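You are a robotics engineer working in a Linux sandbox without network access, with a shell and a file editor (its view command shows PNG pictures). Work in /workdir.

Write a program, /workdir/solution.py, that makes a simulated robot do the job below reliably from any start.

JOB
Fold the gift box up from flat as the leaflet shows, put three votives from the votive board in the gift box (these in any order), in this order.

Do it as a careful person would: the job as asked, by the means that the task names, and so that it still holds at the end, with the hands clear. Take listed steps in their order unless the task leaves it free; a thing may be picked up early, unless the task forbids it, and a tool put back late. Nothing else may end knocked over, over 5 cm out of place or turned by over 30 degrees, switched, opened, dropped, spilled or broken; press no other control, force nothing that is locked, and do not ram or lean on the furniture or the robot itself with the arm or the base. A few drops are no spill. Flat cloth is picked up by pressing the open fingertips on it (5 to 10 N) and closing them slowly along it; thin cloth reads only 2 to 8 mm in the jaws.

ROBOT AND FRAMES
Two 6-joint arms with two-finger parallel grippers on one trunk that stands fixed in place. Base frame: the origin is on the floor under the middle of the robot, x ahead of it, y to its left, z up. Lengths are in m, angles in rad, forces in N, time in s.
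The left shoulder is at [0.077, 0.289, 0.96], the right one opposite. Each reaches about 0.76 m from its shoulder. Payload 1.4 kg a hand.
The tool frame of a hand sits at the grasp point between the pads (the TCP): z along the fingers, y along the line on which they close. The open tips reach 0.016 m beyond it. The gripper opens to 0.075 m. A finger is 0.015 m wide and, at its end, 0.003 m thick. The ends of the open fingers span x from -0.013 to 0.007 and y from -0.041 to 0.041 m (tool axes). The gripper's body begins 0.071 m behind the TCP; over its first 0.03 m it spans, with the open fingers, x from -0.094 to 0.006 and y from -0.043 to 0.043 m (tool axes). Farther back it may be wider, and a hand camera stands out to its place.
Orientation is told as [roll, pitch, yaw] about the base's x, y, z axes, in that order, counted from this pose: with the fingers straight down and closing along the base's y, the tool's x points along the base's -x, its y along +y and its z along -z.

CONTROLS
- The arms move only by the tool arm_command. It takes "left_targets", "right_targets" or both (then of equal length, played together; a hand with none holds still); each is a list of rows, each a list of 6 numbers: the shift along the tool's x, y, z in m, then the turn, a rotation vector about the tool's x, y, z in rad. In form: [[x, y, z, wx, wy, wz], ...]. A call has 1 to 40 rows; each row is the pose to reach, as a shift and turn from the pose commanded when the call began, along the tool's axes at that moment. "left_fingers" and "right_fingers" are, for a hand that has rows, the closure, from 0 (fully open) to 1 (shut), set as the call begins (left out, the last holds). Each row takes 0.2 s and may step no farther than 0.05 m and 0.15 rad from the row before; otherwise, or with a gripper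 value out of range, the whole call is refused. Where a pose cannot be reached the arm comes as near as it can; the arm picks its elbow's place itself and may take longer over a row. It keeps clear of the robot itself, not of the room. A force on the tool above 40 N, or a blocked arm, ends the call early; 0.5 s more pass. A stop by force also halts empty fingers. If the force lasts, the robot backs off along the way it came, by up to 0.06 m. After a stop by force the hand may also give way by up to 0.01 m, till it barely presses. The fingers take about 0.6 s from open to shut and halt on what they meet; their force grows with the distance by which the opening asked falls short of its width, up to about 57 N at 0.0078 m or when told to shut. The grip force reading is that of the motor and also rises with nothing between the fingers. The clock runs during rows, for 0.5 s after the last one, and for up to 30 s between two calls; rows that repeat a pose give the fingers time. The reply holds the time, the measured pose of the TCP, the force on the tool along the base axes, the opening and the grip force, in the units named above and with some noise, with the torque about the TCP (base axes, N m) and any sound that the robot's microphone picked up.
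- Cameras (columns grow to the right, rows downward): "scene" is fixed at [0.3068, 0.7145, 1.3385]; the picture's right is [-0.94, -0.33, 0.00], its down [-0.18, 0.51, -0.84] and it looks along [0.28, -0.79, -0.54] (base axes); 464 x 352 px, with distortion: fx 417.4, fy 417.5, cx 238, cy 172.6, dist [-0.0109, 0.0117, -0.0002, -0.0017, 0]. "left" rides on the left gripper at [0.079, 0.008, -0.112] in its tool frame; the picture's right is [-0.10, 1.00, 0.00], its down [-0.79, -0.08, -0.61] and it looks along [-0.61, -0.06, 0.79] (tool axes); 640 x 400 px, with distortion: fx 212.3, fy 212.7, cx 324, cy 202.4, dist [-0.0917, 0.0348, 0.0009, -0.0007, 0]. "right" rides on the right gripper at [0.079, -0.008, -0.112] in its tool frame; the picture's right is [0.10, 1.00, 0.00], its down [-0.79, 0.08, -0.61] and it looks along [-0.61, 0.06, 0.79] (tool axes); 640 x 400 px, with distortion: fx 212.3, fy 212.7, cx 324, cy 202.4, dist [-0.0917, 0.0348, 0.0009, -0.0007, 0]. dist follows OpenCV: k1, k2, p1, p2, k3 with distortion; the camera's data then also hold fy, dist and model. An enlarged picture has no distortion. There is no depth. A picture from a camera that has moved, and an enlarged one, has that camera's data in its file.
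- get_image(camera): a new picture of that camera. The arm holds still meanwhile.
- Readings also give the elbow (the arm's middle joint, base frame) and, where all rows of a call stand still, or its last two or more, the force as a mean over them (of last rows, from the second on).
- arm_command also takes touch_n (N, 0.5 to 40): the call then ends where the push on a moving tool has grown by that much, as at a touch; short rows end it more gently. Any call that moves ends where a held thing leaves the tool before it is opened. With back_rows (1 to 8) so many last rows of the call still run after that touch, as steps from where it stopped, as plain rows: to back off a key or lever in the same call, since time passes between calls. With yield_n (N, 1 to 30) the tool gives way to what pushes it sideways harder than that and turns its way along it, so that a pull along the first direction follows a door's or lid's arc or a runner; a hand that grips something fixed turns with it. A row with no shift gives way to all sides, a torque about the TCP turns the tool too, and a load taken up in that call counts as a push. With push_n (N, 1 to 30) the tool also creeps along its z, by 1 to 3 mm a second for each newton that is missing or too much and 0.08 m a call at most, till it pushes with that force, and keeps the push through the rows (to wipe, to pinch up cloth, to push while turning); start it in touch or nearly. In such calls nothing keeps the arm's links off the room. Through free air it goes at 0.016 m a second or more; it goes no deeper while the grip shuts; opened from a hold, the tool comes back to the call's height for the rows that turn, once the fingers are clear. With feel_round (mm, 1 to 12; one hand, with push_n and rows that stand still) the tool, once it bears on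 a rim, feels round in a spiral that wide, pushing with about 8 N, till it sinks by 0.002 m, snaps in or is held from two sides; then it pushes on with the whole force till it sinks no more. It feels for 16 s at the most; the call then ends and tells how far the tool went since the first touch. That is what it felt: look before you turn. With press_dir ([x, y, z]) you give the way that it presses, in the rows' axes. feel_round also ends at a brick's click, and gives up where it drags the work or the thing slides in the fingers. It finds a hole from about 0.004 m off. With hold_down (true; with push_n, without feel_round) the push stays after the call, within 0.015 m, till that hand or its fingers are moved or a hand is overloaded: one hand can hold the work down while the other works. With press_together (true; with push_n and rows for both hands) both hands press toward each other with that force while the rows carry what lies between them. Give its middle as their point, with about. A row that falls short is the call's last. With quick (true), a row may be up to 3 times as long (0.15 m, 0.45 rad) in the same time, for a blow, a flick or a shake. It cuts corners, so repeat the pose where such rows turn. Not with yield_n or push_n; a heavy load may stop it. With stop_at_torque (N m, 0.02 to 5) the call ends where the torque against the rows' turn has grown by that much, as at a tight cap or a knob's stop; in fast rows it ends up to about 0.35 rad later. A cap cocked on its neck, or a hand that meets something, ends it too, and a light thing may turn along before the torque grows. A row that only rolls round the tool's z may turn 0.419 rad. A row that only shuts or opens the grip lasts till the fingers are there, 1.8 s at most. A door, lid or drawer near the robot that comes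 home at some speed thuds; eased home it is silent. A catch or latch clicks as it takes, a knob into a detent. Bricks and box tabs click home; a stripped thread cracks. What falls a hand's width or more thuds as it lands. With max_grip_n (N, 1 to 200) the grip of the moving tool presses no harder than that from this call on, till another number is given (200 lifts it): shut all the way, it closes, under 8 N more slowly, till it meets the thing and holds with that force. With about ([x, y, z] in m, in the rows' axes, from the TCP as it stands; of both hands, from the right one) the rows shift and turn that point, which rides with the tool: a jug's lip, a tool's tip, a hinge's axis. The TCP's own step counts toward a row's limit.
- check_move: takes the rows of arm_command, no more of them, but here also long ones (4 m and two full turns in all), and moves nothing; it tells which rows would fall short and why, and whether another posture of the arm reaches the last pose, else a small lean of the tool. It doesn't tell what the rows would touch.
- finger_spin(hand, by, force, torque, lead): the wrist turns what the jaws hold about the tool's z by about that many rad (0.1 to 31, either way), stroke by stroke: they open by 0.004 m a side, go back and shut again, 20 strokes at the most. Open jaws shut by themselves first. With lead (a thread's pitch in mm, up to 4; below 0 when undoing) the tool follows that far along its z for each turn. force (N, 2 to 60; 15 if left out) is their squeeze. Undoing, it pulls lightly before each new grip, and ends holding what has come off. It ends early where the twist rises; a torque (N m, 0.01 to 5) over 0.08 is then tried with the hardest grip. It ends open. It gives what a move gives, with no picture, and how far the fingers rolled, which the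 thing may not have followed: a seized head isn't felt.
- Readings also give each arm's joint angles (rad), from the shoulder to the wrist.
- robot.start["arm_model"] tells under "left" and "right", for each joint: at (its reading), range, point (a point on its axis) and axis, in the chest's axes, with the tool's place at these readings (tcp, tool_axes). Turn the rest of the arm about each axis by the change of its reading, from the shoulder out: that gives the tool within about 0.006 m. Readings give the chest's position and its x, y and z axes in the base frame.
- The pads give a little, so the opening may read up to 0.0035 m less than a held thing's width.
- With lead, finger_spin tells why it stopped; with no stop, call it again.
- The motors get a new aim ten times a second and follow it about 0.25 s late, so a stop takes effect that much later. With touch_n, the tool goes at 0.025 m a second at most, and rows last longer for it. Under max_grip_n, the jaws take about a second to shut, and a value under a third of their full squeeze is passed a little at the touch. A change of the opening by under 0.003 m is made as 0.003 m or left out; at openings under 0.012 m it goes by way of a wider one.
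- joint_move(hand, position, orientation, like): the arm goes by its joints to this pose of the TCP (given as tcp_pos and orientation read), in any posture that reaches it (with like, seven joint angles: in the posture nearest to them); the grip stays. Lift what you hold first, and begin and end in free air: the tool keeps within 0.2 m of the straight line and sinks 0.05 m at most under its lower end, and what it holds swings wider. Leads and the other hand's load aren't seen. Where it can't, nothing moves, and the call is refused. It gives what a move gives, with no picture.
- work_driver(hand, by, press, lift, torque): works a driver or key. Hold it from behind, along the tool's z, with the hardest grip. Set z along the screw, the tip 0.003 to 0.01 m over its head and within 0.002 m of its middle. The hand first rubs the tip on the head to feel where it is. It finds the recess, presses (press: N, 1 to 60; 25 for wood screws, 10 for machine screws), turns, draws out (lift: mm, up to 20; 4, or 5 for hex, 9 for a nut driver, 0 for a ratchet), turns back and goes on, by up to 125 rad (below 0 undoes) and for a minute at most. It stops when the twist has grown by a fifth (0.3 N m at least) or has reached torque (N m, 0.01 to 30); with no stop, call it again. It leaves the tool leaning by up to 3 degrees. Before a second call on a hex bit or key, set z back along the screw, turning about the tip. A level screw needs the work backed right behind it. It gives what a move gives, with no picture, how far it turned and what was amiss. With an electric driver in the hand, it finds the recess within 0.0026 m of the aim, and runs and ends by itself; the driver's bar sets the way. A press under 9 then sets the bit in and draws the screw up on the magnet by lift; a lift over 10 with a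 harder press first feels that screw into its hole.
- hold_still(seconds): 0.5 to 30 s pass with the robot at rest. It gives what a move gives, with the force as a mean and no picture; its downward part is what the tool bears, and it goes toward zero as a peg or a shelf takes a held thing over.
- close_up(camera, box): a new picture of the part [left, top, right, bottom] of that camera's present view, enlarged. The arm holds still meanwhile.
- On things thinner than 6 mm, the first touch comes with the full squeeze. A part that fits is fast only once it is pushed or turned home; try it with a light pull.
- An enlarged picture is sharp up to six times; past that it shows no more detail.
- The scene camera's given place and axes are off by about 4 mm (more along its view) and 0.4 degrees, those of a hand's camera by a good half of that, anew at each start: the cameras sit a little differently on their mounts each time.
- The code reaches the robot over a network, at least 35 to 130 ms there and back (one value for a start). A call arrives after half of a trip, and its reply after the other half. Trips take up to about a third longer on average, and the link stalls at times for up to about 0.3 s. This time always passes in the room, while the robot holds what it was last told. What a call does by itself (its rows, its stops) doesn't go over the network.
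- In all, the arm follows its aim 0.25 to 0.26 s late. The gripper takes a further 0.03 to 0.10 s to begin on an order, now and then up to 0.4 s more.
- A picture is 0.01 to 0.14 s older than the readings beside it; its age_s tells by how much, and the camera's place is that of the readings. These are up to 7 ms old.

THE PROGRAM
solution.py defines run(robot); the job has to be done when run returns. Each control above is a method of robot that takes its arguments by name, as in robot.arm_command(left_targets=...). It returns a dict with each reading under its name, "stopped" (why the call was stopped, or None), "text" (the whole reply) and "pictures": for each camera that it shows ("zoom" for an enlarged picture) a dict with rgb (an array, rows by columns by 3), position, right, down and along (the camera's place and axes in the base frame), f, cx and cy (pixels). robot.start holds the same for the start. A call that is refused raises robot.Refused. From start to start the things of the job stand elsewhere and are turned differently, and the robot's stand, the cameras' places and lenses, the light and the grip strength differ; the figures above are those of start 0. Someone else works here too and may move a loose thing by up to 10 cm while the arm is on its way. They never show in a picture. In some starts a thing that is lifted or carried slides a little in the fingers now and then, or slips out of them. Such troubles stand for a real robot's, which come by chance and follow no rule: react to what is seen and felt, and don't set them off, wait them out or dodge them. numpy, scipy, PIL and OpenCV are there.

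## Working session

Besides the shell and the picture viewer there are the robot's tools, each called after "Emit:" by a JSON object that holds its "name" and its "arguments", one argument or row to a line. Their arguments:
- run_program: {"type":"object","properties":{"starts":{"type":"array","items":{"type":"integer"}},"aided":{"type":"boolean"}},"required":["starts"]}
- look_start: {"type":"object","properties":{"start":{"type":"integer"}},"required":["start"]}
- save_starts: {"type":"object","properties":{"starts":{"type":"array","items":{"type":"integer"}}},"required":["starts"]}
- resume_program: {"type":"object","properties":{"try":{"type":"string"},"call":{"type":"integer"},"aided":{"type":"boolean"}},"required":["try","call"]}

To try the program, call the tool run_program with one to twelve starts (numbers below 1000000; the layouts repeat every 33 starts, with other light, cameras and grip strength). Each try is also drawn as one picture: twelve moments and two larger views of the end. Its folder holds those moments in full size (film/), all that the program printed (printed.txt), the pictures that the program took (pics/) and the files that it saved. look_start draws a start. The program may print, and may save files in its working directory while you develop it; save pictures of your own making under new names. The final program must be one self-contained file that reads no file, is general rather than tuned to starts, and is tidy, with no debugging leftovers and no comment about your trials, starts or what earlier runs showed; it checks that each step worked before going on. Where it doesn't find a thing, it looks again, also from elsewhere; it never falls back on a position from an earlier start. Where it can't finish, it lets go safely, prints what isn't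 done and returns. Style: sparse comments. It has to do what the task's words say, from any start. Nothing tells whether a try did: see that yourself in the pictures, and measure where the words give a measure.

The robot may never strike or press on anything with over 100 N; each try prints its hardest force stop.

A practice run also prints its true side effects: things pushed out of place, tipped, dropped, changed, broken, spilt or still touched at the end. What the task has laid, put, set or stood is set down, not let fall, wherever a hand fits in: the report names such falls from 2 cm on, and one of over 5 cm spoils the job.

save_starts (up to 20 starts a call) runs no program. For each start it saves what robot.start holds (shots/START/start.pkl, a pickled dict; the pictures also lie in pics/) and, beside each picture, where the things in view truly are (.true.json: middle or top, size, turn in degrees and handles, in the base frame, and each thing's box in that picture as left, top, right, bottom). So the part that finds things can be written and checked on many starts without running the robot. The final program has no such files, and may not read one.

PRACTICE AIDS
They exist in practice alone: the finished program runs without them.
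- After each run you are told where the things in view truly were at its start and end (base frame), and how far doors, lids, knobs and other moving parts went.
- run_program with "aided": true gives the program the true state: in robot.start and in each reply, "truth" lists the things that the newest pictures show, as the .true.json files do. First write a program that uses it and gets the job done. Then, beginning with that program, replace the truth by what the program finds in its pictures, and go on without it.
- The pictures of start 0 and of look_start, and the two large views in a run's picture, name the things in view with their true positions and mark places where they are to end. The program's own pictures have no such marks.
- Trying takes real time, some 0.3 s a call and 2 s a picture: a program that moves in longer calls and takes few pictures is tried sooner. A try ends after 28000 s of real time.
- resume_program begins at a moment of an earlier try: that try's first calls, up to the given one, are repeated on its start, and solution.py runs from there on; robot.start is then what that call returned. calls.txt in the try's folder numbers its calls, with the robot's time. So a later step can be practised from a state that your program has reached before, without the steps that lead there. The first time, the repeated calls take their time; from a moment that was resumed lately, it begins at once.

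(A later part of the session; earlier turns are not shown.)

```bash
cd /workdir && cat src/job2.py src/job3.py
```

```text
class Walls(Bench):
    """Raises the long walls with one hand."""
    ROLL = 27

    def finger_in(self, frame, finger):
        arm = self.arms[L]
        return apply(inv(frame) @ arm.tip, (0, finger * arm.opening / 2000, 0)) * 1000

    def stance(self, frame, s, folding, least_lean=4):
        """How much of the needed force the arm has for a wall, with the crease frame and the lean that give it."""
        arm, found = self.arms[L], []
        for lean in (3, -6, 10, 18) if folding else (least_lean, 11, 18):
            for u in (-40, -65, -85, 0, 40):
                K = crease(frame, ("wall", s), -s * u)
                if folding:
                    poses = [hand(K, (0, y, z), 90 + 90 * s, lean, s * t) for y, z, t in ((-28, 70, 0), (15, 45, 15), (42, 20, 12))]
                    force = -25 * UP
                else:
                    poses = [by_finger(hand(K, (0, 16, 3), 90 + 90 * s, lean, s * t), -s, 68) for t in (-3, self.ROLL + 3)]
                    force = np.r_[K[:3, 1] * 3.5 - UP * 28, 0, -s * 0.04, 0]
                found.append((min(arm.strength(T, force) for T in poses), K, lean))
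                if found[-1][0] > 1.12:
                    return found[-1]
        return max(found, key=lambda f: f[0])

    def stroke(self, s, squeeze, thrust, least_lean=4):
        """One finger holds the card down inside the crease, the other takes the wall's edge; the hand rolls over."""
        arm, box, inner, roll = self.arms[L], self.box, -s, self.ROLL
        share, K, lean = self.stance(box.frame, s, False, least_lean)
        if not share:
            raise Trouble("a long wall is out of reach")
        angle = np.radians(box.angle("wall", s))
        edge, height = 53 * np.cos(angle), 53 * np.sin(angle)
        opening = min(WIDE - 0.5, edge + 24)
        y = min(18, opening - edge - 3.5)

        def at(y, z, tilt, opening):
            return by_finger(hand(K, (0, y, z), 90 + 90 * s, lean, inner * tilt), inner, opening)

        def press(down, inward, share):
            return {L: np.r_[K[:3, 1] * inward - UP * down, 0, inner * (share - 0.5) * arm.opening / 1000, 0]}

        above, before = 14 + max(height, 0), box.frame
        self.fly(L, at(y, above + 25, 3, opening), fingers={L: opening}, max_grip_n=200)
        self.go({L: at(y, above, 3, opening)}, step=0.02)
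        if not self.look(L) or np.linalg.norm((box.frame - before)[:3, 3]) > 0.015:
            return
        K = box.frame @ inv(before) @ K
        self.go({L: at(y, 8, 3, opening)}, step=0.01)
        self.settle(L, 0.001); rep(self,'hover')  #DEV
        self.go({L: at(y, -1, 3, opening)}, step=0.003)
        z = self.finger_in(K, inner)[2]
        self.go({L: at(y, z, 3, opening)}, press(28, 2, 0.85)); rep(self,'press')  #DEV
        self.go({L: at(y, z, 3, y + edge)}, press(28, thrust + 0.5, 0.85), fingers={L: 0}, max_grip_n=squeeze, hold=4); rep(self,'shut')  #DEV
        y = self.finger_in(K, inner)[1]
        for tilt, turn in ((roll / 2, 0.04), (roll, 0.025)):
            self.go({L: at(y, z, -tilt, arm.opening - 1.5)}, press(28, thrust, 1.1), turn=turn); rep(self,f'roll{tilt:.0f}')  #DEV
        for _ in range(4 if angle > 0.43 else 0):
            width = arm.opening
            y = self.finger_in(K, inner)[1]
            self.go({L: at(y, z, -roll, max(width - 10, 2))}, press(18, 3, 1.0), fingers={L: 0}, max_grip_n=20); rep(self,'close')  #DEV
            if not 25 < arm.opening < width - 1:
                break
        y = self.finger_in(K, inner)[1]
        self.go({L: at(y, z, -roll, WIDE)}, press(20, -1, 1.0), fingers={L: WIDE}, step=0.015, max_grip_n=200); rep(self,'open')  #DEV
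        y = self.finger_in(K, inner)[1]
        self.go({L: at(y, z, -roll, WIDE)}, press(3, -1, 1.0))
        self.go({L: [at(y, z + 12, -roll, WIDE), at(y + 5, 75, -3, WIDE)]}, step=0.03); rep(self,'off')  #DEV
        box.forget(PLACE, (0.012, 0.012, 0.06))
        box.expect(("wall", s), min(np.degrees(angle) + 15, 60), 15)

    def overfold(self, s, newtons):
        """Takes a half raised wall by its edge and presses it down onto the base, so that it springs back upright."""
        arm, box = self.arms[L], self.box
        share, K, lean = self.stance(box.frame, s, True)
        if not share:
            raise Trouble("a long wall is out of reach")
        angle = np.radians(box.angle("wall", s) - 2)

        def at(y, z, tilt=0):
            return hand(K, (0, y, z), 90 + 90 * s, lean, s * tilt)

        def arc(degrees, tilt=15):
            return at(-45 * np.cos(np.radians(degrees)), 1 + 45 * np.sin(np.radians(degrees)), tilt)

        def press(down, inward):
            return {L: K[:3, 1] * inward - UP * down}

        y, z = -45 * np.cos(angle), 53 * np.sin(angle) - 8
        self.fly(L, at(y, z + 35), fingers={L: 30}, max_grip_n=200)
        self.go({L: at(y, z)}, step=0.015)
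        self.settle(L)
        self.grip(L, 25, 4); rep(self,'pinch')  #DEV
        self.go({L: arc(86, 0)}, press(6, 1), step=0.008); rep(self,'up')  #DEV
        self.go({L: arc(90, 5)}, press(20, 1), step=0.008); rep(self,'90')  #DEV
        self.go({L: arc(110)}, press(22, 4), step=0.006); rep(self,'110')  #DEV
        self.go({L: arc(130)}, press(22, 4), step=0.006, fingers={L: 0}, max_grip_n=12); rep(self,'130')  #DEV
        self.go({L: arc(150)}, press(22, 3), step=0.006, fingers={L: 0}, max_grip_n=8); rep(self,'150')  #DEV
        for down, degrees, tilt in ((26, 155, 10), (29, 160, 5), (31, 165, 0)):
            if down > newtons or self.last["stopped"] or arm.opening < 4:
                break
            self.go({L: arc(degrees, tilt)}, press(down, 2), step=0.006, turn=0.05, hold=1); rep(self,f'p{down}')  #DEV
        self.go({L: [arc(125), arc(100), at(-2, 48)]}, press(3, 0), step=0.012, fingers={L: 18}, max_grip_n=200); rep(self,'back')  #DEV
        box.forget(PLACE, (0.015, 0.015, 0.11))
        box.expect(("wall", s), 86, 10)
        for e in (-1, 1):
            box.expect(("ear", s, e), -25, 12)
        self.release(L, 35, 0.04)

    def wall_place(self, s):
        """Where the box is to lie for raising a long wall."""
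        place = self.box.x[PLACE]
        if s < 0:
            places = [place] + [self.near_place(place[1] + dy, np.degrees(place[2])) for dy in (0, 0.03)]
        else:
            places = [self.near_place(place[1] + dy, yaw, 0.065) for yaw in (-50, -43, -36) for dy in (0, -0.05)]
        return max(places, key=lambda p: min(1.08, *(self.stance(self.framed(p), s, folding)[0] for folding in (False, True))))

    def raise_wall(self, s):
        box, folds, misses = self.box, 0, 0
        if s > 0:
            self.find_board()
        place = self.wall_place(s)
        for _ in range(14):
            angle = box.angle("wall", s)
            if folds and (angle > 82 or folds > 1 and angle > 70):
                return
            if s > 0 and not self.is_at(place, 1.8):
                self.carry(L, place, 0.065)
            elif s < 0 and angle < 45 and np.linalg.norm(box.x[:2] - place[:2]) > 0.025:
                self.drag(place)
            if angle > 45:
                self.overfold(s, 28 + 3 * (s > 0 or folds))
                folds += 1
            elif angle > 8:
                self.stroke(s, 12, 3.5)
            else:
                self.stroke(s, 17 + 3 * min(misses, 2), 6, (4, 8, 11)[misses % 3])
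                misses += 1
            self.sight(L, ((-70, s * 65, 85), 5, 10), ((-50, s * 40, 110), 30, 10))
            state(self, f'wall{s}')  #DEV
        raise Trouble("a long wall does not stay up")


END = ("outer", -1)


class Ends(Walls):
    """Closes the box's left end with the left hand while the right one holds the box."""

    def end_stance(self, frame):
        """How easily both arms work at this place, with the left hand's lean and the right hand's hold."""
        K, closed = crease(frame, END, 15), self.box.angle("outer", 1) > 45
        spots = ((165, 75, 30), (98, 5, 30), (0, 90, 30), (-22, 19, 0))
        left = [(min(self.arms[L].ease(*[hand(K, (0, -r, z), 180, lean, -t) for r, z, t in spots]), 1.0) - 0.012 * lean, lean)
                for lean in (0, 8, 16)]
        right = []
        for u, z, lean in ((50, 18, 33), (55, 24, 40), (45, 30, 48)) + (() if closed else ((75, 20, 42),)):
            hold = hand(WORLD, (u, -57, z), 180, lean)
            bend = self.arms[R].ease(frame @ hold, pose(p=UP * 0.06) @ frame @ hold)
            cramp = min(self.room(frame @ hold, 32, self.board) - 0.005, 0)
            right.append((min(bend, 1.0) - 0.005 * lean + 30 * cramp, (u, z, lean)))
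        ear = min(self.arms[L].ease(self.ear_pose(frame, 1, -10)), 0.8)
        left, right = max(left), max(right)
        return left[0] + right[0] + 0.4 * ear, left[1], right[1]

    def end_place(self):
        places = [self.near_place(y, yaw, 0.058 if yaw > -80 else 0.07) for yaw in (-88, -78, -68) for y in (0.16, 0.1, 0.04)]
        return max(places, key=lambda p: self.end_stance(self.framed(p))[0] - 0.3 * max(self.outline(p)[:, 1].max() - self.left_y + 0.05, 0))

    def hold(self):
        """The right hand takes the front wall and presses the box to the table."""
        arm, box = self.arms[R], self.box
        _, self.lean, (u, z, lean) = self.end_stance(box.frame); print('end stance',self.lean,u,z,lean)  #DEV

        def at(z):
            return hand(box.frame, (u, -57 - min(z, 50) * np.cos(np.radians(box.angle("wall", -1))), z), 180, lean)

        self.fly(R, arm.eased(at(95), 0.5), fingers={R: 32}, max_grip_n=200)
        if not self.look(R):
            raise Trouble("the box is not where it was")
        self.go({R: [at(62), at(z)]}, step=0.015)
        self.settle(R, 0.002)
        if not 0.8 < self.grip(R, 30, 4) < 6:
            raise Trouble("the right hand missed the wall")
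        self.held = arm.tip
        self.bear_down()
        self.anchor = box.x[:2] - arm.tip[:2, 3]; rep(self,'held',R)  #DEV

    def bear_down(self):
        self.send({R: [q for share in (0.25, 0.5, 0.75, 1) for q in self.arms[R].plan([self.held], share * -20 * UP, 1, 1)]})

    def push(self, path, force, step=0.008, **options):
        """The left hand pushes along path while the right one leans against it."""
        aims = self.arms[L].plan(path, force, step, 0.08)
        return self.send({L: aims, R: self.arms[R].plan([self.held], -20 * UP - 0.6 * force * (1, 1, 0), 1, 1)}, **options)

    def ear_pose(self, frame, s, degrees, z=14, gap=0):
        """Shut fingers behind an ear that stands at that angle, with their tip leading."""
        c, n = np.cos(np.radians(degrees)), np.sin(np.radians(degrees))
        out, onward = np.array([-c, -s * n, 0]), np.array([n, -s * c, 0])
        p = (-99.8, s * 56.5, z) + 40 * out - (4 + gap) * onward
        wrist_limit = bearing(apply(frame, p / 1000) - self.arms[L].chain.point[0]) - bearing(frame[:, 0]) + 104
        head = min(180 if s < 0 else np.clip(90 + degrees, 60, 180), wrist_limit)
        lead = 0.28 if s < 0 else np.interp(degrees, (45, 120), (0.1, 0.28))
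        return frame @ pose(rot(np.cross(onward, UP) * lead) @ hand(WORLD, p, head)[:3, :3], p / 1000)

    def tuck_ear(self, s):
        arm, box, name = self.arms[L], self.box, ("ear", s, -1)

        def at(*spot):
            return arm.eased(self.ear_pose(box.frame, s, *spot), 0.55)

        stops = (-36, 0, 45, 90, 125, 149)
        self.fly(L, at(stops[0], 85, 18), fingers={L: 0}, max_grip_n=10)
        self.go({L: at(stops[0], 14, 18)}, step=0.015); rep(self,'behind')  #DEV
        for start, stop in zip(stops, stops[1:]):
            a = np.radians(stop)
            force = box.frame[:3, :3] @ (np.sin(a), -s * np.cos(a), 0) * (1.5 + stop / 80) + UP * 0.5
            self.push([at(a) for a in np.arange(stop, start, -15)[::-1]], force); rep(self,f'ear{stop}')  #DEV
        self.go({L: [at(125), at(100, 16, 6), at(80, 30, 8), at(80, 80, 8)]}, step=0.02)
        box.expect(name, 88, 3)

    def square_back_wall(self):
        arm, B = self.arms[L], self.box.frame

        def at(v, z):
            return arm.eased(hand(B, (-70, v, z), 90), 0.6)

        self.fly(L, at(88, 85))
        self.go({L: at(84, 42)}, step=0.015)
        self.push([at(62, 42)], -1.5 * B[:3, 1]); rep(self,'squared')  #DEV
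        self.go({L: [at(80, 44), at(80, 85)]}, step=0.02)
        self.box.expect(("wall", 1), 90, 3)
        self.box.expect(("wall", -1), 90, 3)

    def ears_out(self):
        """The sides whose ears still show against the table, seen from above the end."""
        box, out = self.box, []
        self.fly(L, self.arms[L].eased(hand(box.frame, (-85, 0, 85), 0)), fingers={L: WIDE}, max_grip_n=200)
        view = self.view(L)
        self.look(L, view)
        to_camera = inv(view.place(box.x)[0])
        for s in (-1, 1):
            x, covers = box.x.copy(), []
            for degrees in (88, 30, 15, 0, -15, -30):
                x[CREASE["ear", s, -1]] = np.radians(degrees)
                covers.append(view.overlap(x, to_camera))
            out += [s] * bool(max(covers) > covers[0] + 150); print('  ears',s,np.round(np.array(covers)-covers[0]))  #DEV
        return out

    def tuck_ears(self):
        out = (-1, 1)
        for _ in range(3):
            for s in out:
                self.tuck_ear(s)
            self.square_back_wall()
            out = self.ears_out()
            if not out:
                return
        raise Trouble("an ear does not stay in")

    def at_end(self, r, z, tilt, opening, finger):
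        """Puts the outer (1) or the inner finger (-1) r mm outside the end's crease; the fingers point inward by tilt."""
        return by_finger(hand(crease(self.box.frame, END, 15), (0, -r, z), 180, self.lean, -tilt), finger, opening)

    def inward(self, inward, down):
        return self.box.frame[:3, 0] * inward - UP * down

    def raise_flap(self):
        """The box is lifted so that a finger gets under the flap, which it then swings up."""
        box, at, right = self.box, self.at_end, self.arms[R]
        self.fly(L, at(130, 70, 30, 70, 1), fingers={L: 70}, max_grip_n=200)
        pivot = pose(box.frame[:3, :3], self.held[:3, 3])
        self.go({R: self.held})
        self.go({R: pose(p=UP * 0.033) @ pivot @ pose(rot((0, 0.075, 0))) @ inv(pivot) @ self.held}, step=0.012)
        self.settle(R, 0.003, 2); rep(self,'lifted',R)  #DEV
        self.go({L: [at(r, z, 30, 70, 1) for r, z in ((124, 25), (112, 5), (98, 5))]}, step=0.01)
        self.settle(L); rep(self,'under')  #DEV
        if right.opening > 0.8:
            self.go({R: self.held}, step=0.008)
        if right.opening < 0.8 or right.tip[2, 3] > self.held[2, 3] + 0.008:
            print('  LOST HOLD',right.opening,right.tip[2,3]-self.held[2,3])  #DEV
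            self.go({L: [at(r, z, 30, 70, 1) for r, z in ((135, 10), (150, 85))]}, step=0.015)
            self.release(R, 32, 0.07)
            box.forget(PLACE, (0.015, 0.015, 0.11))
            return self.hold()
        self.bear_down(); rep(self,'landed',R)  #DEV
        box.x[:2] = right.tip[:2, 3] + self.anchor
        arc = ((95, 22), (87, 38), (73, 53), (56, 68), (38, 80), (18, 88), (0, 90))
        self.push([at(r, z, 30, 70, 1) for r, z in arc], self.inward(0.5, -1)); rep(self,'raised')  #DEV
        self.push([at(r, z, 30, 70, 1) for r, z in ((40, 90), (90, 90), (150, 85))], np.zeros(3), 0.02)
        box.expect(END, 48, 15)
        box.forget(PLACE, (0.005, 0.005, 0.04))
        self.look(L); rep(self,'off')  #DEV
        self.anchor = box.x[:2] - right.tip[:2, 3]

    def roll_flap(self):
        """The inner finger rolls the flap over the ears and down into the box."""
        at = self.at_end
        self.go({L: [at(118, 102, 30, 44, -1), at(81, 37, 30, 44, -1)]}, fingers={L: 44}, step=0.02, max_grip_n=200)
        self.push([at(r, z, 30, 44, -1) for r, z in ((68, 38), (54, 56), (40, 71), (18, 76), (3, 75))], self.inward(1.5, -1)); rep(self,'upright')  #DEV
        for degrees, newtons in ((5, 5), (15, 7), (30, 7), (45, 7), (60, 8), (75, 8), (90, 9), (100, 9)):
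            c, n = np.cos(np.radians(degrees + 2)), np.sin(np.radians(degrees + 2))
            self.push([at(-21 * n, 54.5 + 21 * c, 28, 44, -1)], self.inward(max(newtons * c, 2.5), newtons * n)); rep(self,f'c2_{degrees}')  #DEV
        for z, tilt, opening, down in ((47, 18, 36, 8), (44, 8, 29, 8), (36, 5, 27, 6), (27, 3, 26, 5), (18, 0, 24, 4)):
            self.push([at(-22, z, tilt, opening, -1)], self.inward(1.5, down), fingers={L: opening}, max_grip_n=200); rep(self,f'c3_{z}')  #DEV

    def click_home(self):
        """Squeezes the double wall flat; then the fingers slide down it and drag its tabs into the slots."""
        arm, at = self.arms[L], self.at_end
        for newtons in (7, 12, 5, 16, 7, 10):
            self.push([at(-7, 26, 0, 0, 1)], UP)
            if self.grip(L, 40, 10) < 7:
                break
            rep(self,'squeezed')  #DEV
            self.push([at(-5, 28, 0, 0, 1)], np.zeros(3), fingers={L: 13}, max_grip_n=200, hold=2); rep(self,'eased')  #DEV
            self.grip(L, newtons, 10); rep(self,'light')  #DEV
            squeeze = max(self.last["left_grip_force"], newtons)
            for more in (3, 8, 13):
                if self.clicks < 2 and arm.opening < 11.5 and arm.tip[2, 3] > self.box.x[2] + 0.012:
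                    self.push([at(-5, 22, 0, 0, 1)], -min(squeeze + more, 30) * UP, 0.004); rep(self,'slid')  #DEV
            self.push([arm.tip], np.zeros(3))
            if self.clicks >= 2:
                break
            self.send({L: [arm.aim]}, 2, {L: 14}, max_grip_n=200)
        middle = self.finger_in(crease(self.box.frame, END), 0)[1]
        self.release(L, 28, 0.075)
        if self.clicks < 2:
            raise Trouble("an end wall does not click home")
        return middle

    def press_top(self, middle):
        arm, K = self.arms[L], crease(self.box.frame, END)

        def at(z):
            return arm.eased(hand(K, (0, middle + 1, z), 90), 0.7)

        self.fly(L, at(78), fingers={L: 0}, max_grip_n=10)
        self.settle(L)
        self.go({L: at(56)}, step=0.005)
        for newtons in (11, 22, 0):
            self.push([at(56)], -newtons * UP, hold=1); rep(self,f'top{newtons}')  #DEV
        self.go({L: at(90)}, step=0.015)

    def close_end(self):
        box = self.box
        if box.angle("inner", -1) > 45:
            box.swap_ends(); FLIP[0] = not FLIP[0]  #DEV
        self.find_board()
        self.carry(L, self.end_place(), 0.06)
        self.sight(L, ((-130, -20, 110), 90, 5))
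        self.park(L)
        if box.cov[OFFSET[R], OFFSET[R]].trace() > 0.003:
            self.calibrate(R, (((170, -40, 150), 140, 25), ((120, -10, 110), 160, 35), ((70, -10, 85), 175, 35)))
        self.hold(); state(self,'held')  #DEV
        self.finish_end()

    def finish_end(self):
        box = self.box
        self.tuck_ears(); state(self,'ears')  #DEV
        self.clicks = 0
        for _ in range(5):
            if box.angle(*END) < 25:
                self.raise_flap()
        if box.angle(*END) < 25:
            raise Trouble("an end flap stays down")
        state(self,'flap')  #DEV
        self.roll_flap(); state(self,'rolled')  #DEV
        self.press_top(self.click_home())
        for name, degrees in ((END, 90), (("top", -1), 90), (("inner", -1), 90), (("wall", -1), 90), (("wall", 1), 90)):
            box.expect(name, degrees, 1)
        self.park(L)
        self.release(R, 32, 0.08)
        self.park(R); state(self,'end')  #DEV
```

```bash
cd /workdir && cat src/job4.py src/dev.py src/main.py src/e1.py sum.py offl.py ed.py
```

```text
class Job(Ends):
    """Puts the votives in the box with the right hand."""
    LIFT = pose(p=(0, 0, 0.075))
    LEANS = (3, 12, 22, 30, 36, 42)
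    taken_at, placed = None, None

    def reach(self, p):
        return np.linalg.norm(p - self.arms[R].chain.point[0, :2])

    def way_round(self, p, z, lean, opening, others, frame):
        """The right hand's pose round a votive at p that has the most room; None if there is none."""
        arm, found = self.arms[R], []
        if self.reach(p) > 0.47 + 0.0048 * lean:
            return None
        for swing in (0, 15, -15, 30, -30, 45, -45, 60, -60, 75, -75):
            head = bearing(p - arm.chain.point[0, :2]) + swing
            T = hand(pose(p=np.r_[p, self.box.x[2] + z]), (0, 0, 0), head, lean) @ pose(p=(-0.002, 0, 0.002))
            found.append((min(self.room(T, opening, others, frame), 0.012), T))
        return next((T for room, T in sorted(found, key=lambda f: -f[0]) if room > 0.004 and arm.ease(T, self.LIFT @ T) > 0.55), None)

    def free_slots(self, frame, inside):
        """Places in the box with their costs: the far ones first, and clear of the votives in it."""
        spots = np.array([(u, v, 0) for u in range(-62, 67, 2) for v in (0, 12, -12, 22, -22)])
        slots = apply(frame, spots / 1000)[:, :2]
        gaps = np.min([np.full(len(slots), 56.0)] + [1000 * np.linalg.norm(slots - p, axis=1) for p in inside], 0)
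        costs, found = spots[:, 0] + 0.8 * np.abs(spots[:, 1]) + 3 * (56 - gaps), []
        for i in np.argsort(costs):
            if gaps[i] > 50.5 and all(np.linalg.norm(slots[i] - p) > 0.007 for _, p in found):
                found.append((costs[i], slots[i]))
        return found

    def move_plan(self, p, goals, floors, others, frame, leans=LEANS):
        """The easiest way to move a votive to one of the goals: its cost, that goal and the poses that take and put it."""
        takes = [(z, lean, self.way_round(p, floors[0] + z, lean, 68, others, frame)) for z in (0.018, 0.029) for lean in leans]
        for cost, goal in goals:
            for z, lean, take in takes:
                put = None if take is None else self.way_round(goal, floors[1] + z, lean, 58, others, frame)
                if put is not None:
                    return cost + lean + 1000 * z, goal, (take, put)
        return 300, goals[0][1] if goals else p, None

    def box_plan(self, p, outside, inside, frame, leans=LEANS):
        floor = 2 * HALF if self.in_box(p, frame) else BOARD_HEIGHT
        goals = self.free_slots(frame, inside)[:12 + 30 * len(inside) // 2]
        return self.move_plan(p, goals, (floor, 2 * HALF), outside + inside, frame, leans)

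    def nearer_plan(self, p, others):
        """For moving a far votive to an empty place on the board."""
        goals = [(0, spot) for spot in sorted(self.board, key=self.reach)
                 if self.reach(spot) < self.reach(p) - 0.04 and all(np.linalg.norm(spot - q) > 0.06 for q in others)]
        return self.move_plan(p, goals, (BOARD_HEIGHT, BOARD_HEIGHT), others, self.box.frame, (30, 42, 47, 52, 57))

    def fill_cost(self, place):
        frame, outside, inside, cost = self.framed(place), sorted(self.board, key=self.reach), [], 0
        while outside:
            plan = self.box_plan(outside.pop(0), outside, inside, frame)
            cost, inside = cost + plan[0], inside + [plan[1]]
        return cost

    def fill_place(self):
        places = [self.near_place(y, yaw, support) for yaw, support in ((-92, 0.072), (-112, 0.1)) for y in (0.12, 0.06, 0.0, -0.06)]
        return min(places, key=self.fill_cost)

    def view_of(self, p, distance):
        """The right hand points at a place on the table from that distance and takes a picture."""
        arm, target = self.arms[R], pose(p=np.r_[p, self.box.x[2] + 0.04])
        stands = [hand(target, (0, 0, 0), bearing(p - arm.chain.point[0, :2]), lean) @ pose(p=(0, 0, -distance)) for lean in range(5, 60, 10)]
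        self.fly(R, next((T for T in stands if arm.ease(T) > 0.7), stands[-1]), fingers={R: WIDE}, max_grip_n=200)
        return self.view(R)

    def local(self, p, frame):
        return apply(inv(frame), np.r_[p, 0])[:2]

    def in_box(self, p, frame):
        return (np.abs(self.local(p, frame)) < (0.085, 0.045)).all()

    def contents(self):
        self.box.forget(PLACE, (0.007, 0.007, 0.05))
        view = self.view_of(self.box.x[:2], 0.2)
        if not self.look(R, view):
            self.sight(R)
            view = self.view_of(self.box.x[:2], 0.2)
        return [p for p in self.spot_votives(view) if self.in_box(p, self.box.frame)]

    def loose_votives(self):
        """The votives outside the box, nearest first."""
        middle = self.board.mean(0)
        for p in (middle, self.box.x[:2], middle - (0.05, 0.15), middle + (0.1, 0.1), middle + (-0.12, 0.1)):
            found = [p for p in self.spot_votives(self.view_of(p, 0.22)) if not self.in_box(p, self.box.frame)]
            if found:
                return sorted(found, key=self.reach)
        raise Trouble("a votive is not to be seen")

    def pick(self, p, take):
        """Closes the right hand on the votive at p; tells whether it was there and is held."""
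        arm, floor = self.arms[R], 2 * HALF if self.in_box(p, self.box.frame) else BOARD_HEIGHT
        top = np.r_[p, self.box.x[2] + floor + VOTIVE_HEIGHT]; print('stance',np.degrees(np.arccos(-take[2,2])).round(),(take[2,3]-top[2]).round(3))  #DEV
        for back, slack in ((0.07, 0.02), (0, 0.015)):
            self.fly(R, pose(p=UP * 0.05) @ take @ pose(p=(0, 0, -back)), fingers={R: WIDE}, max_grip_n=200)
            view = self.view(R)
            seen = [q for q in self.votive_tops(view) if np.linalg.norm((q - top)[:2]) < slack]
            if not seen:
                return False
            eye, level = view.place(self.box.x)[0][:3, 3], top[2] + np.clip(seen[0][2] - top[2], -0.1 * back, 0.05 * back)
            found = eye + (seen[0] - eye) * (level - eye[2]) / (seen[0][2] - eye[2])
            take, top = pose(p=found - top) @ take, found
        self.go({R: take}, step=0.012, fingers={R: 68})
        self.settle(R, 0.002, 3); rep(self,'round',R)  #DEV
        if arm.tip[2, 3] < take[2, 3] + 0.008 and 40 < self.grip(R, 25, 48) < 50:
            self.taken_at = take; rep(self,'gripped',R)  #DEV
            return True
        self.release(R, 68, 0.06)
        return False

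    def set_down(self, T):
        """Lowers the held votive to T and lets go; tells whether it was still held there."""
        arm = self.arms[R]
        for rise, step in ((self.LIFT[2, 3], 0.02), (0.012, 0.015), (0.003, 0.004)):
            if arm.opening > 40:
                self.go({R: pose(p=UP * rise) @ T}, step=step)
                self.settle(R, 0.002, 3); rep(self,'moved',R)  #DEV
        held = arm.opening > 40
        if held:
            self.go({R: T}, {R: -2 * UP}, step=0.002); rep(self,'put',R)  #DEV
        self.taken_at = None
        self.release(R, 58, 0.06)
        return held

    def transfer(self, p, take, put):
        """Carries a votive over; it goes back to where it stood if the box has been moved meanwhile."""
        box, before = self.box, self.box.frame
        into_box, spot = self.in_box(put[:2, 3], before), self.local(put[:2, 3], before)
        if not self.pick(p, take):
            return
        arrived = not self.go({R: [self.LIFT @ self.taken_at, self.LIFT @ put]}, step=0.025)["stopped"]
        if arrived and into_box:
            box.forget(PLACE, (0.006, 0.006, 0.04))
            arrived = self.look(R) and np.linalg.norm((box.frame - before)[:3, 3]) < 0.025
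            put = box.frame @ inv(before) @ put
        if not (arrived and self.arms[R].ease(put, self.LIFT @ put)):
            self.set_down(self.taken_at)
        elif self.set_down(put) and into_box:
            self.placed.append(spot)

    def look_over(self, put, inside):
        """Places the box and the votives in it anew, with the arm much as it will be in setting one down."""
        self.fly(R, self.LIFT @ put @ pose(p=(0, 0, -0.02)))
        view = self.view(R)
        self.box.forget(PLACE, (0.006, 0.006, 0.02))
        seen = self.spot_votives(view) if self.look(R, view) else []
        return [next((s for s in seen if np.linalg.norm(s - q) < 0.02), q) for q in inside]

    def move_in(self, p, outside, inside):
        poses = self.box_plan(p, outside, inside, self.box.frame)[2]
        if poses:
            inside = self.look_over(poses[1], inside)
            poses = self.box_plan(p, outside, inside, self.box.frame)[2]
        poses = poses or self.nearer_plan(p, outside + inside)[2] or self.box_plan(p, outside, inside, self.box.frame, (47, 52))[2]
        if poses:
            self.transfer(p, *poses)
        return bool(poses)

    def fill(self):
        box = self.box
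        if self.placed is None:
            self.find_board()
            self.park(L)
            self.carry(R, self.fill_place(), 0.06)
            self.placed = []
        self.calibrate(R, (((70, -50, 190), 140, 20), ((90, -20, 110), 165, 45), ((30, -50, 105), 120, 35), ((-10, 0, 100), 175, 15)))
        self.finish_fill()

    def finish_fill(self):
        box = self.box
        for _ in range(10):
            inside = self.contents(); state(self,'fill')  #DEV
            # One that slipped and fell in is taken up again and set down in its place.
            fallen = [p for p in inside if all(np.linalg.norm(self.local(p, box.frame) - q) > 0.024 for q in self.placed)]
            if fallen and len(inside) > len(self.placed):
                if not self.move_in(fallen[0], [], [p for p in inside if p is not fallen[0]]):
                    self.placed.append(self.local(fallen[0], box.frame))
            elif len(inside) >= 3:
                return
            else:
                loose = self.loose_votives()
                if not any(self.move_in(p, [q for q in loose if q is not p], inside) for p in loose):
                    raise Trouble("a votive is out of reach")
        raise Trouble("the votives are not all in the box")

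    def let_go(self):
        """Sets down what is held and takes both hands away."""
        for side in SIDES:
            arm = self.arms[side]
            try:
                if side == R and self.taken_at is not None:
                    self.set_down(self.taken_at)
                elif arm.tip[2, 3] < self.box.x[2] + 0.12:
                    self.release(side, min(arm.opening + 20, WIDE), 0.09)
                self.park(side)
            except (Trouble, self.robot.Refused) as why:
                print(f"The {side} hand could not be taken away: {why}")


def work(job):
    steps = [("finding the flat box and the votives", job.survey),
             ("raising the front wall", lambda: job.raise_wall(-1)),
             ("raising the back wall", lambda: job.raise_wall(1)),
             ("closing the first end", job.close_end),
             ("closing the second end", job.close_end),
             ("putting the votives in", job.fill)]
    for i, (name, step) in enumerate(steps):
        for attempt in range(3):
            try:
                if attempt and i:
                    job.find_again()
                step()
                break
            except (Trouble, job.robot.Refused) as why:
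                print(f"Trouble in {name}: {why}")
                import traceback;print(traceback.format_exc()[-700:]);state(job,'trouble')  #DEV
                if attempt >= RETRIES[0]: return job.let_go()  #DEV
                job.let_go()
        else:
            print("Not done: " + ", ".join(name for name, _ in steps[i:]))
            return
    job.let_go()
    print("The box is folded and holds three votives.")


def run(robot):
    work(Job(robot))

np.set_printoptions(suppress=True,linewidth=200)
import builtins,os,pickle,glob
_log=open('log.txt','w')
def print(*a): builtins.print(*a,file=_log,flush=True)
def tbox(g):
    b=[t for t in g.truth if t['name']=='gift box'][0]
    y=b['yaw'] if b['yaw']<0 else b['yaw']-180
    return pose(rot([0,0,np.radians(y)]),[b['centre'][0],b['centre'][1],0.74])
HIDE=set();PREC=[0]
def angles(g):
    if not hasattr(g,'truth'): return ''
    d={''.join(w[0] for w in t['name'].split()[2:]):t['now'] for t in g.truth if 'now' in t}
    b=[t for t in g.truth if t['name']=='gift box']
    return ' '.join(f'{k}={v:.{PREC[0]}f}' for k,v in sorted(d.items()) if abs(v)>0.9 and k not in HIDE)+(f" box {b[0]['centre'][0]:.3f} {b[0]['centre'][1]:.3f} {b[0]['yaw']:.0f}"+(f" t{b[0]['tilt']}" if b[0]['tilt'] else '') if b else '')
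def tang(g,name):
    t=[t['now'] for t in g.truth if t['name']=='gift box '+name]
    return t[0] if t else np.nan
def short(k): return k[0][0]+''.join('-+'[i>0] for i in k[1:])
def overlay(view,x,k=1):
    im=cv2.resize(view.cam.rgb[:,:,::-1],None,fx=k,fy=k,interpolation=cv2.INTER_CUBIC)
    fr=inv(view.place(x)[0])@panel_frames(x)
    for T,(_,_,_,o) in zip(fr,PANELS.values()):
        P=np.vstack([np.linspace(a,b,8) for a,b in zip(o,np.roll(o,-1,0))]);q=apply(T,P)
        if q[:,2].min()>.02: cv2.polylines(im,[np.round(((view.cam.pixels(q)+.5)*k-.5)*8).astype(np.int32)],True,(0,255,255),1,cv2.LINE_AA,3)
    for h in view.edges(x,3)[3]: cv2.circle(im,tuple(int(v) for v in np.round((h+.5)*k-.5)),1,(0,0,255),-1)
    return im
QUIET=[False];MUTE=set()
def dev_look(g,view,x,count):
    n=g.robot.n;cv2.imwrite(f'fit_{n:04d}'+'x'*(count<0)+'.jpg',overlay(view,x))
    sg=np.sqrt(np.diag(g.box.cov))
    if not QUIET[0]: print(f'  look#{n}',view.arm.side[0],count,f's{view.stray(x):.2f} {x[0]:.3f} {x[1]:.3f} {x[2]:.3f} {np.degrees(x[3]):.1f}',' '.join(f'{short(k)}={np.degrees(x[i]):.0f}'+(f'~{np.degrees(sg[i]):.0f}' if sg[i]>.035 else '') for k,i in CREASE.items() if abs(x[i])>.02),'| T',angles(g))
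def zoom(g,p,half=60):
    cam=g.scene
    x,y=cam.project(np.array(p))
    half=half*cam.f[0]/417/np.linalg.norm(cam.T[:3,3]-p)*0.9
    w,h=half,half*0.76
    x=np.clip(x,w,cam.w-w-1);y=np.clip(y,h,cam.h-h-1)
    g.note(g.robot.close_up(camera='scene',box=[int(x-w),int(y-h),int(x+w),int(y+h)]))
def tips(g,s,w=100):
    g.note(g.robot.close_up(camera=s,box=[320-w,int(185-w*.62),320+w,int(185+w*.62)]))
def rep(g,t,s='left'):
    a=g.arms[s];B=g.box.frame;T=inv(B)@a.tip;f=lambda k:' '.join(f'{v:.0f}' if i<1 and 0 else f'{v:.1f}' for i,v in enumerate(apply(T,(0,k*a.opening/2000,0))*1e3))
    print(f'   {t}: +[{f(1)}] -[{f(-1)}] al {np.degrees(np.arcsin(T[2,1])):.1f} w {a.opening:.1f} N {g.last[s+"_grip_force"]:.0f} F',(B[:3,:3].T@a.force).round().astype(int),angles(g))
class Counted:
    def __init__(s,robot,n=0): s._r=robot;s.n=n;s.start=robot.start;s.Refused=robot.Refused
    def __getattr__(s,k):
        f=getattr(s._r,k)
        def call(*a,**kw):
            s.n+=1;return f(*a,**kw)
        return call
KEEP=('offset','aim','sent','goal','way','seated')
def save(g,name,quiet=False):
    extra={k:v for k,v in g.__dict__.items() if not callable(v) and k not in('robot','arms','box','last','scene','truth','left','right')}
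    pickle.dump(dict(start=g.robot.start,n=g.robot.n,arms={s:{k:getattr(a,k) for k in KEEP} for s,a in g.arms.items()},extra=extra,box=g.box.__dict__),open(f'ck_{name}.pkl','wb'))
    if not quiet: print('CHECK',name,'call',g.robot.n)
def begin(robot,run=None,name=None,cls=None):
    robot=Counted(robot);cls=cls or globals().get('Job',Rig)
    if run is None:
        g=cls(robot);g.scene=Cam(robot.start['pictures']['scene']);return g
    d=pickle.load(open(glob.glob(f'/workdir/runs/{run}*/ck_{name}.pkl')[0],'rb'))
    now=robot.start;robot.start=d['start'];robot.n=d['n']
    g=cls(robot);g.note(now);g.scene=Cam(robot.start['pictures']['scene']);g.box.__dict__.update(d['box']);g.__dict__.update(d['extra'])
    for s,a in g.arms.items(): a.__dict__.update(d['arms'][s])
    return g
def tname(k):
    lr=lambda e:'left' if e<0 else 'right';fb=lambda s:'front' if s<0 else 'back'
    if k[0]=='wall': return fb(k[1])+' wall'
    if k[0]=='ear': return f'{lr(k[2])} {fb(k[1])} ear'
    return lr(k[1])+{'outer':' outer wall','top':' wall top','inner':' inner wall'}[k[0]]
FLIP=[False]
def sync(g,spread=2):
    g.note(g.robot.get_image(camera='scene'))
    for k in CREASE:
        t=tang(g,tname((k[0],)+tuple(-i for i in k[1:]) if FLIP[0] else k))
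        if t==t: g.box.expect(k,t,spread)

def dev_votives(g,found):
    T=np.array([t['centre'] for t in getattr(g,'truth',[]) if t['name']=='votive']).reshape(-1,3)+(0,0,.023)
    print('  votives',' '.join(str((p[:2]*1e3).round().astype(int))+(str(((p-T[np.linalg.norm(T-p,axis=1).argmin()])*1e3).round().astype(int)) if len(T) else '') for p in found))
COUNT={}
def state(g,name):
    COUNT[name]=COUNT.get(name,0)+1;name=f'{name}_{COUNT[name]}'
    save(g,name,True);print(f'> {name} #{g.robot.n} clicks {g.clicks}',angles(g))
RETRIES=[1]
def run(robot):
    try: work(begin(robot))
    except Exception:
        import traceback;print(traceback.format_exc()[-900:])
def run(robot):
    g=begin(robot,'086_start47','fill_2');FLIP[0]=True;self=g;box=g.box;g.placed=[]
    try:
        g.finish_fill();g.let_go();print('> DONE')
    except Exception:
        import traceback;print(traceback.format_exc()[-900:])
import sys,glob,re
for d in sorted(glob.glob(f'runs/{sys.argv[1]}*')):
    out=[];last=None
    for l in open(d+'/log.txt'):
        l=l.strip()
        m=re.match(r'> ([a-z]+-?1?)_(\d+) #(\d+)',l)
        if m:
            k=m[1]
            if k.startswith('wall'):
                if k!=last: out.append('|'+k)
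                a=[int(v) for v in re.findall(r'\b[fb]w=(-?\d+)',l)]
                out.append(str((max(a) if k=='wall-1' else min(a) if len(a)>1 else 0) if a else 0))
            elif k in('held','end','fill','trouble'): out.append(f'{k}_{m[2]}#{m[3]}')
            last=k
        elif l.startswith('TEXT'):
            out.append('<click>' if 'click' in l else '<'+re.sub(r'stopped in row \d+ |; the commanded.*|\(the readings.*| hand| the','',l[5:])[:70]+'>')
        elif re.match('Trouble|LOST|The |Not done|[A-Za-z]*Error',l): out.append('['+l[:90]+']')
    print(d[5:],' '.join(out))
import os,sys,time
os.makedirs('/tmp/o',exist_ok=True);os.chdir('/tmp/o')
exec(''.join(open(f'/workdir/src/{f}.py').read() for f in('base','box','arm','job1','job2','job3','job4','dev')))
print=builtins.print
def load(run,name):
    class Rb: Refused=ValueError
    r=Rb();r.start=pickle.load(open(f'/workdir/runs/{run}/ck_{name}.pkl','rb'))['start']
    return begin(r,run,name)
def sub(f,*pairs):
    f='/workdir/src/'+f+'.py';s=open(f).read()
    for a,b in pairs:
        assert s.count(a)==1,(f,a,s.count(a));s=s.replace(a,b)
    open(f,'w').write(s)
def block(f,start,stop,new):
    f='/workdir/src/'+f+'.py';s=open(f).read();i=s.index(start);j=s.index(stop,i+1) if stop else len(s)
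    open(f,'w').write(s[:i]+new+s[j:])
```

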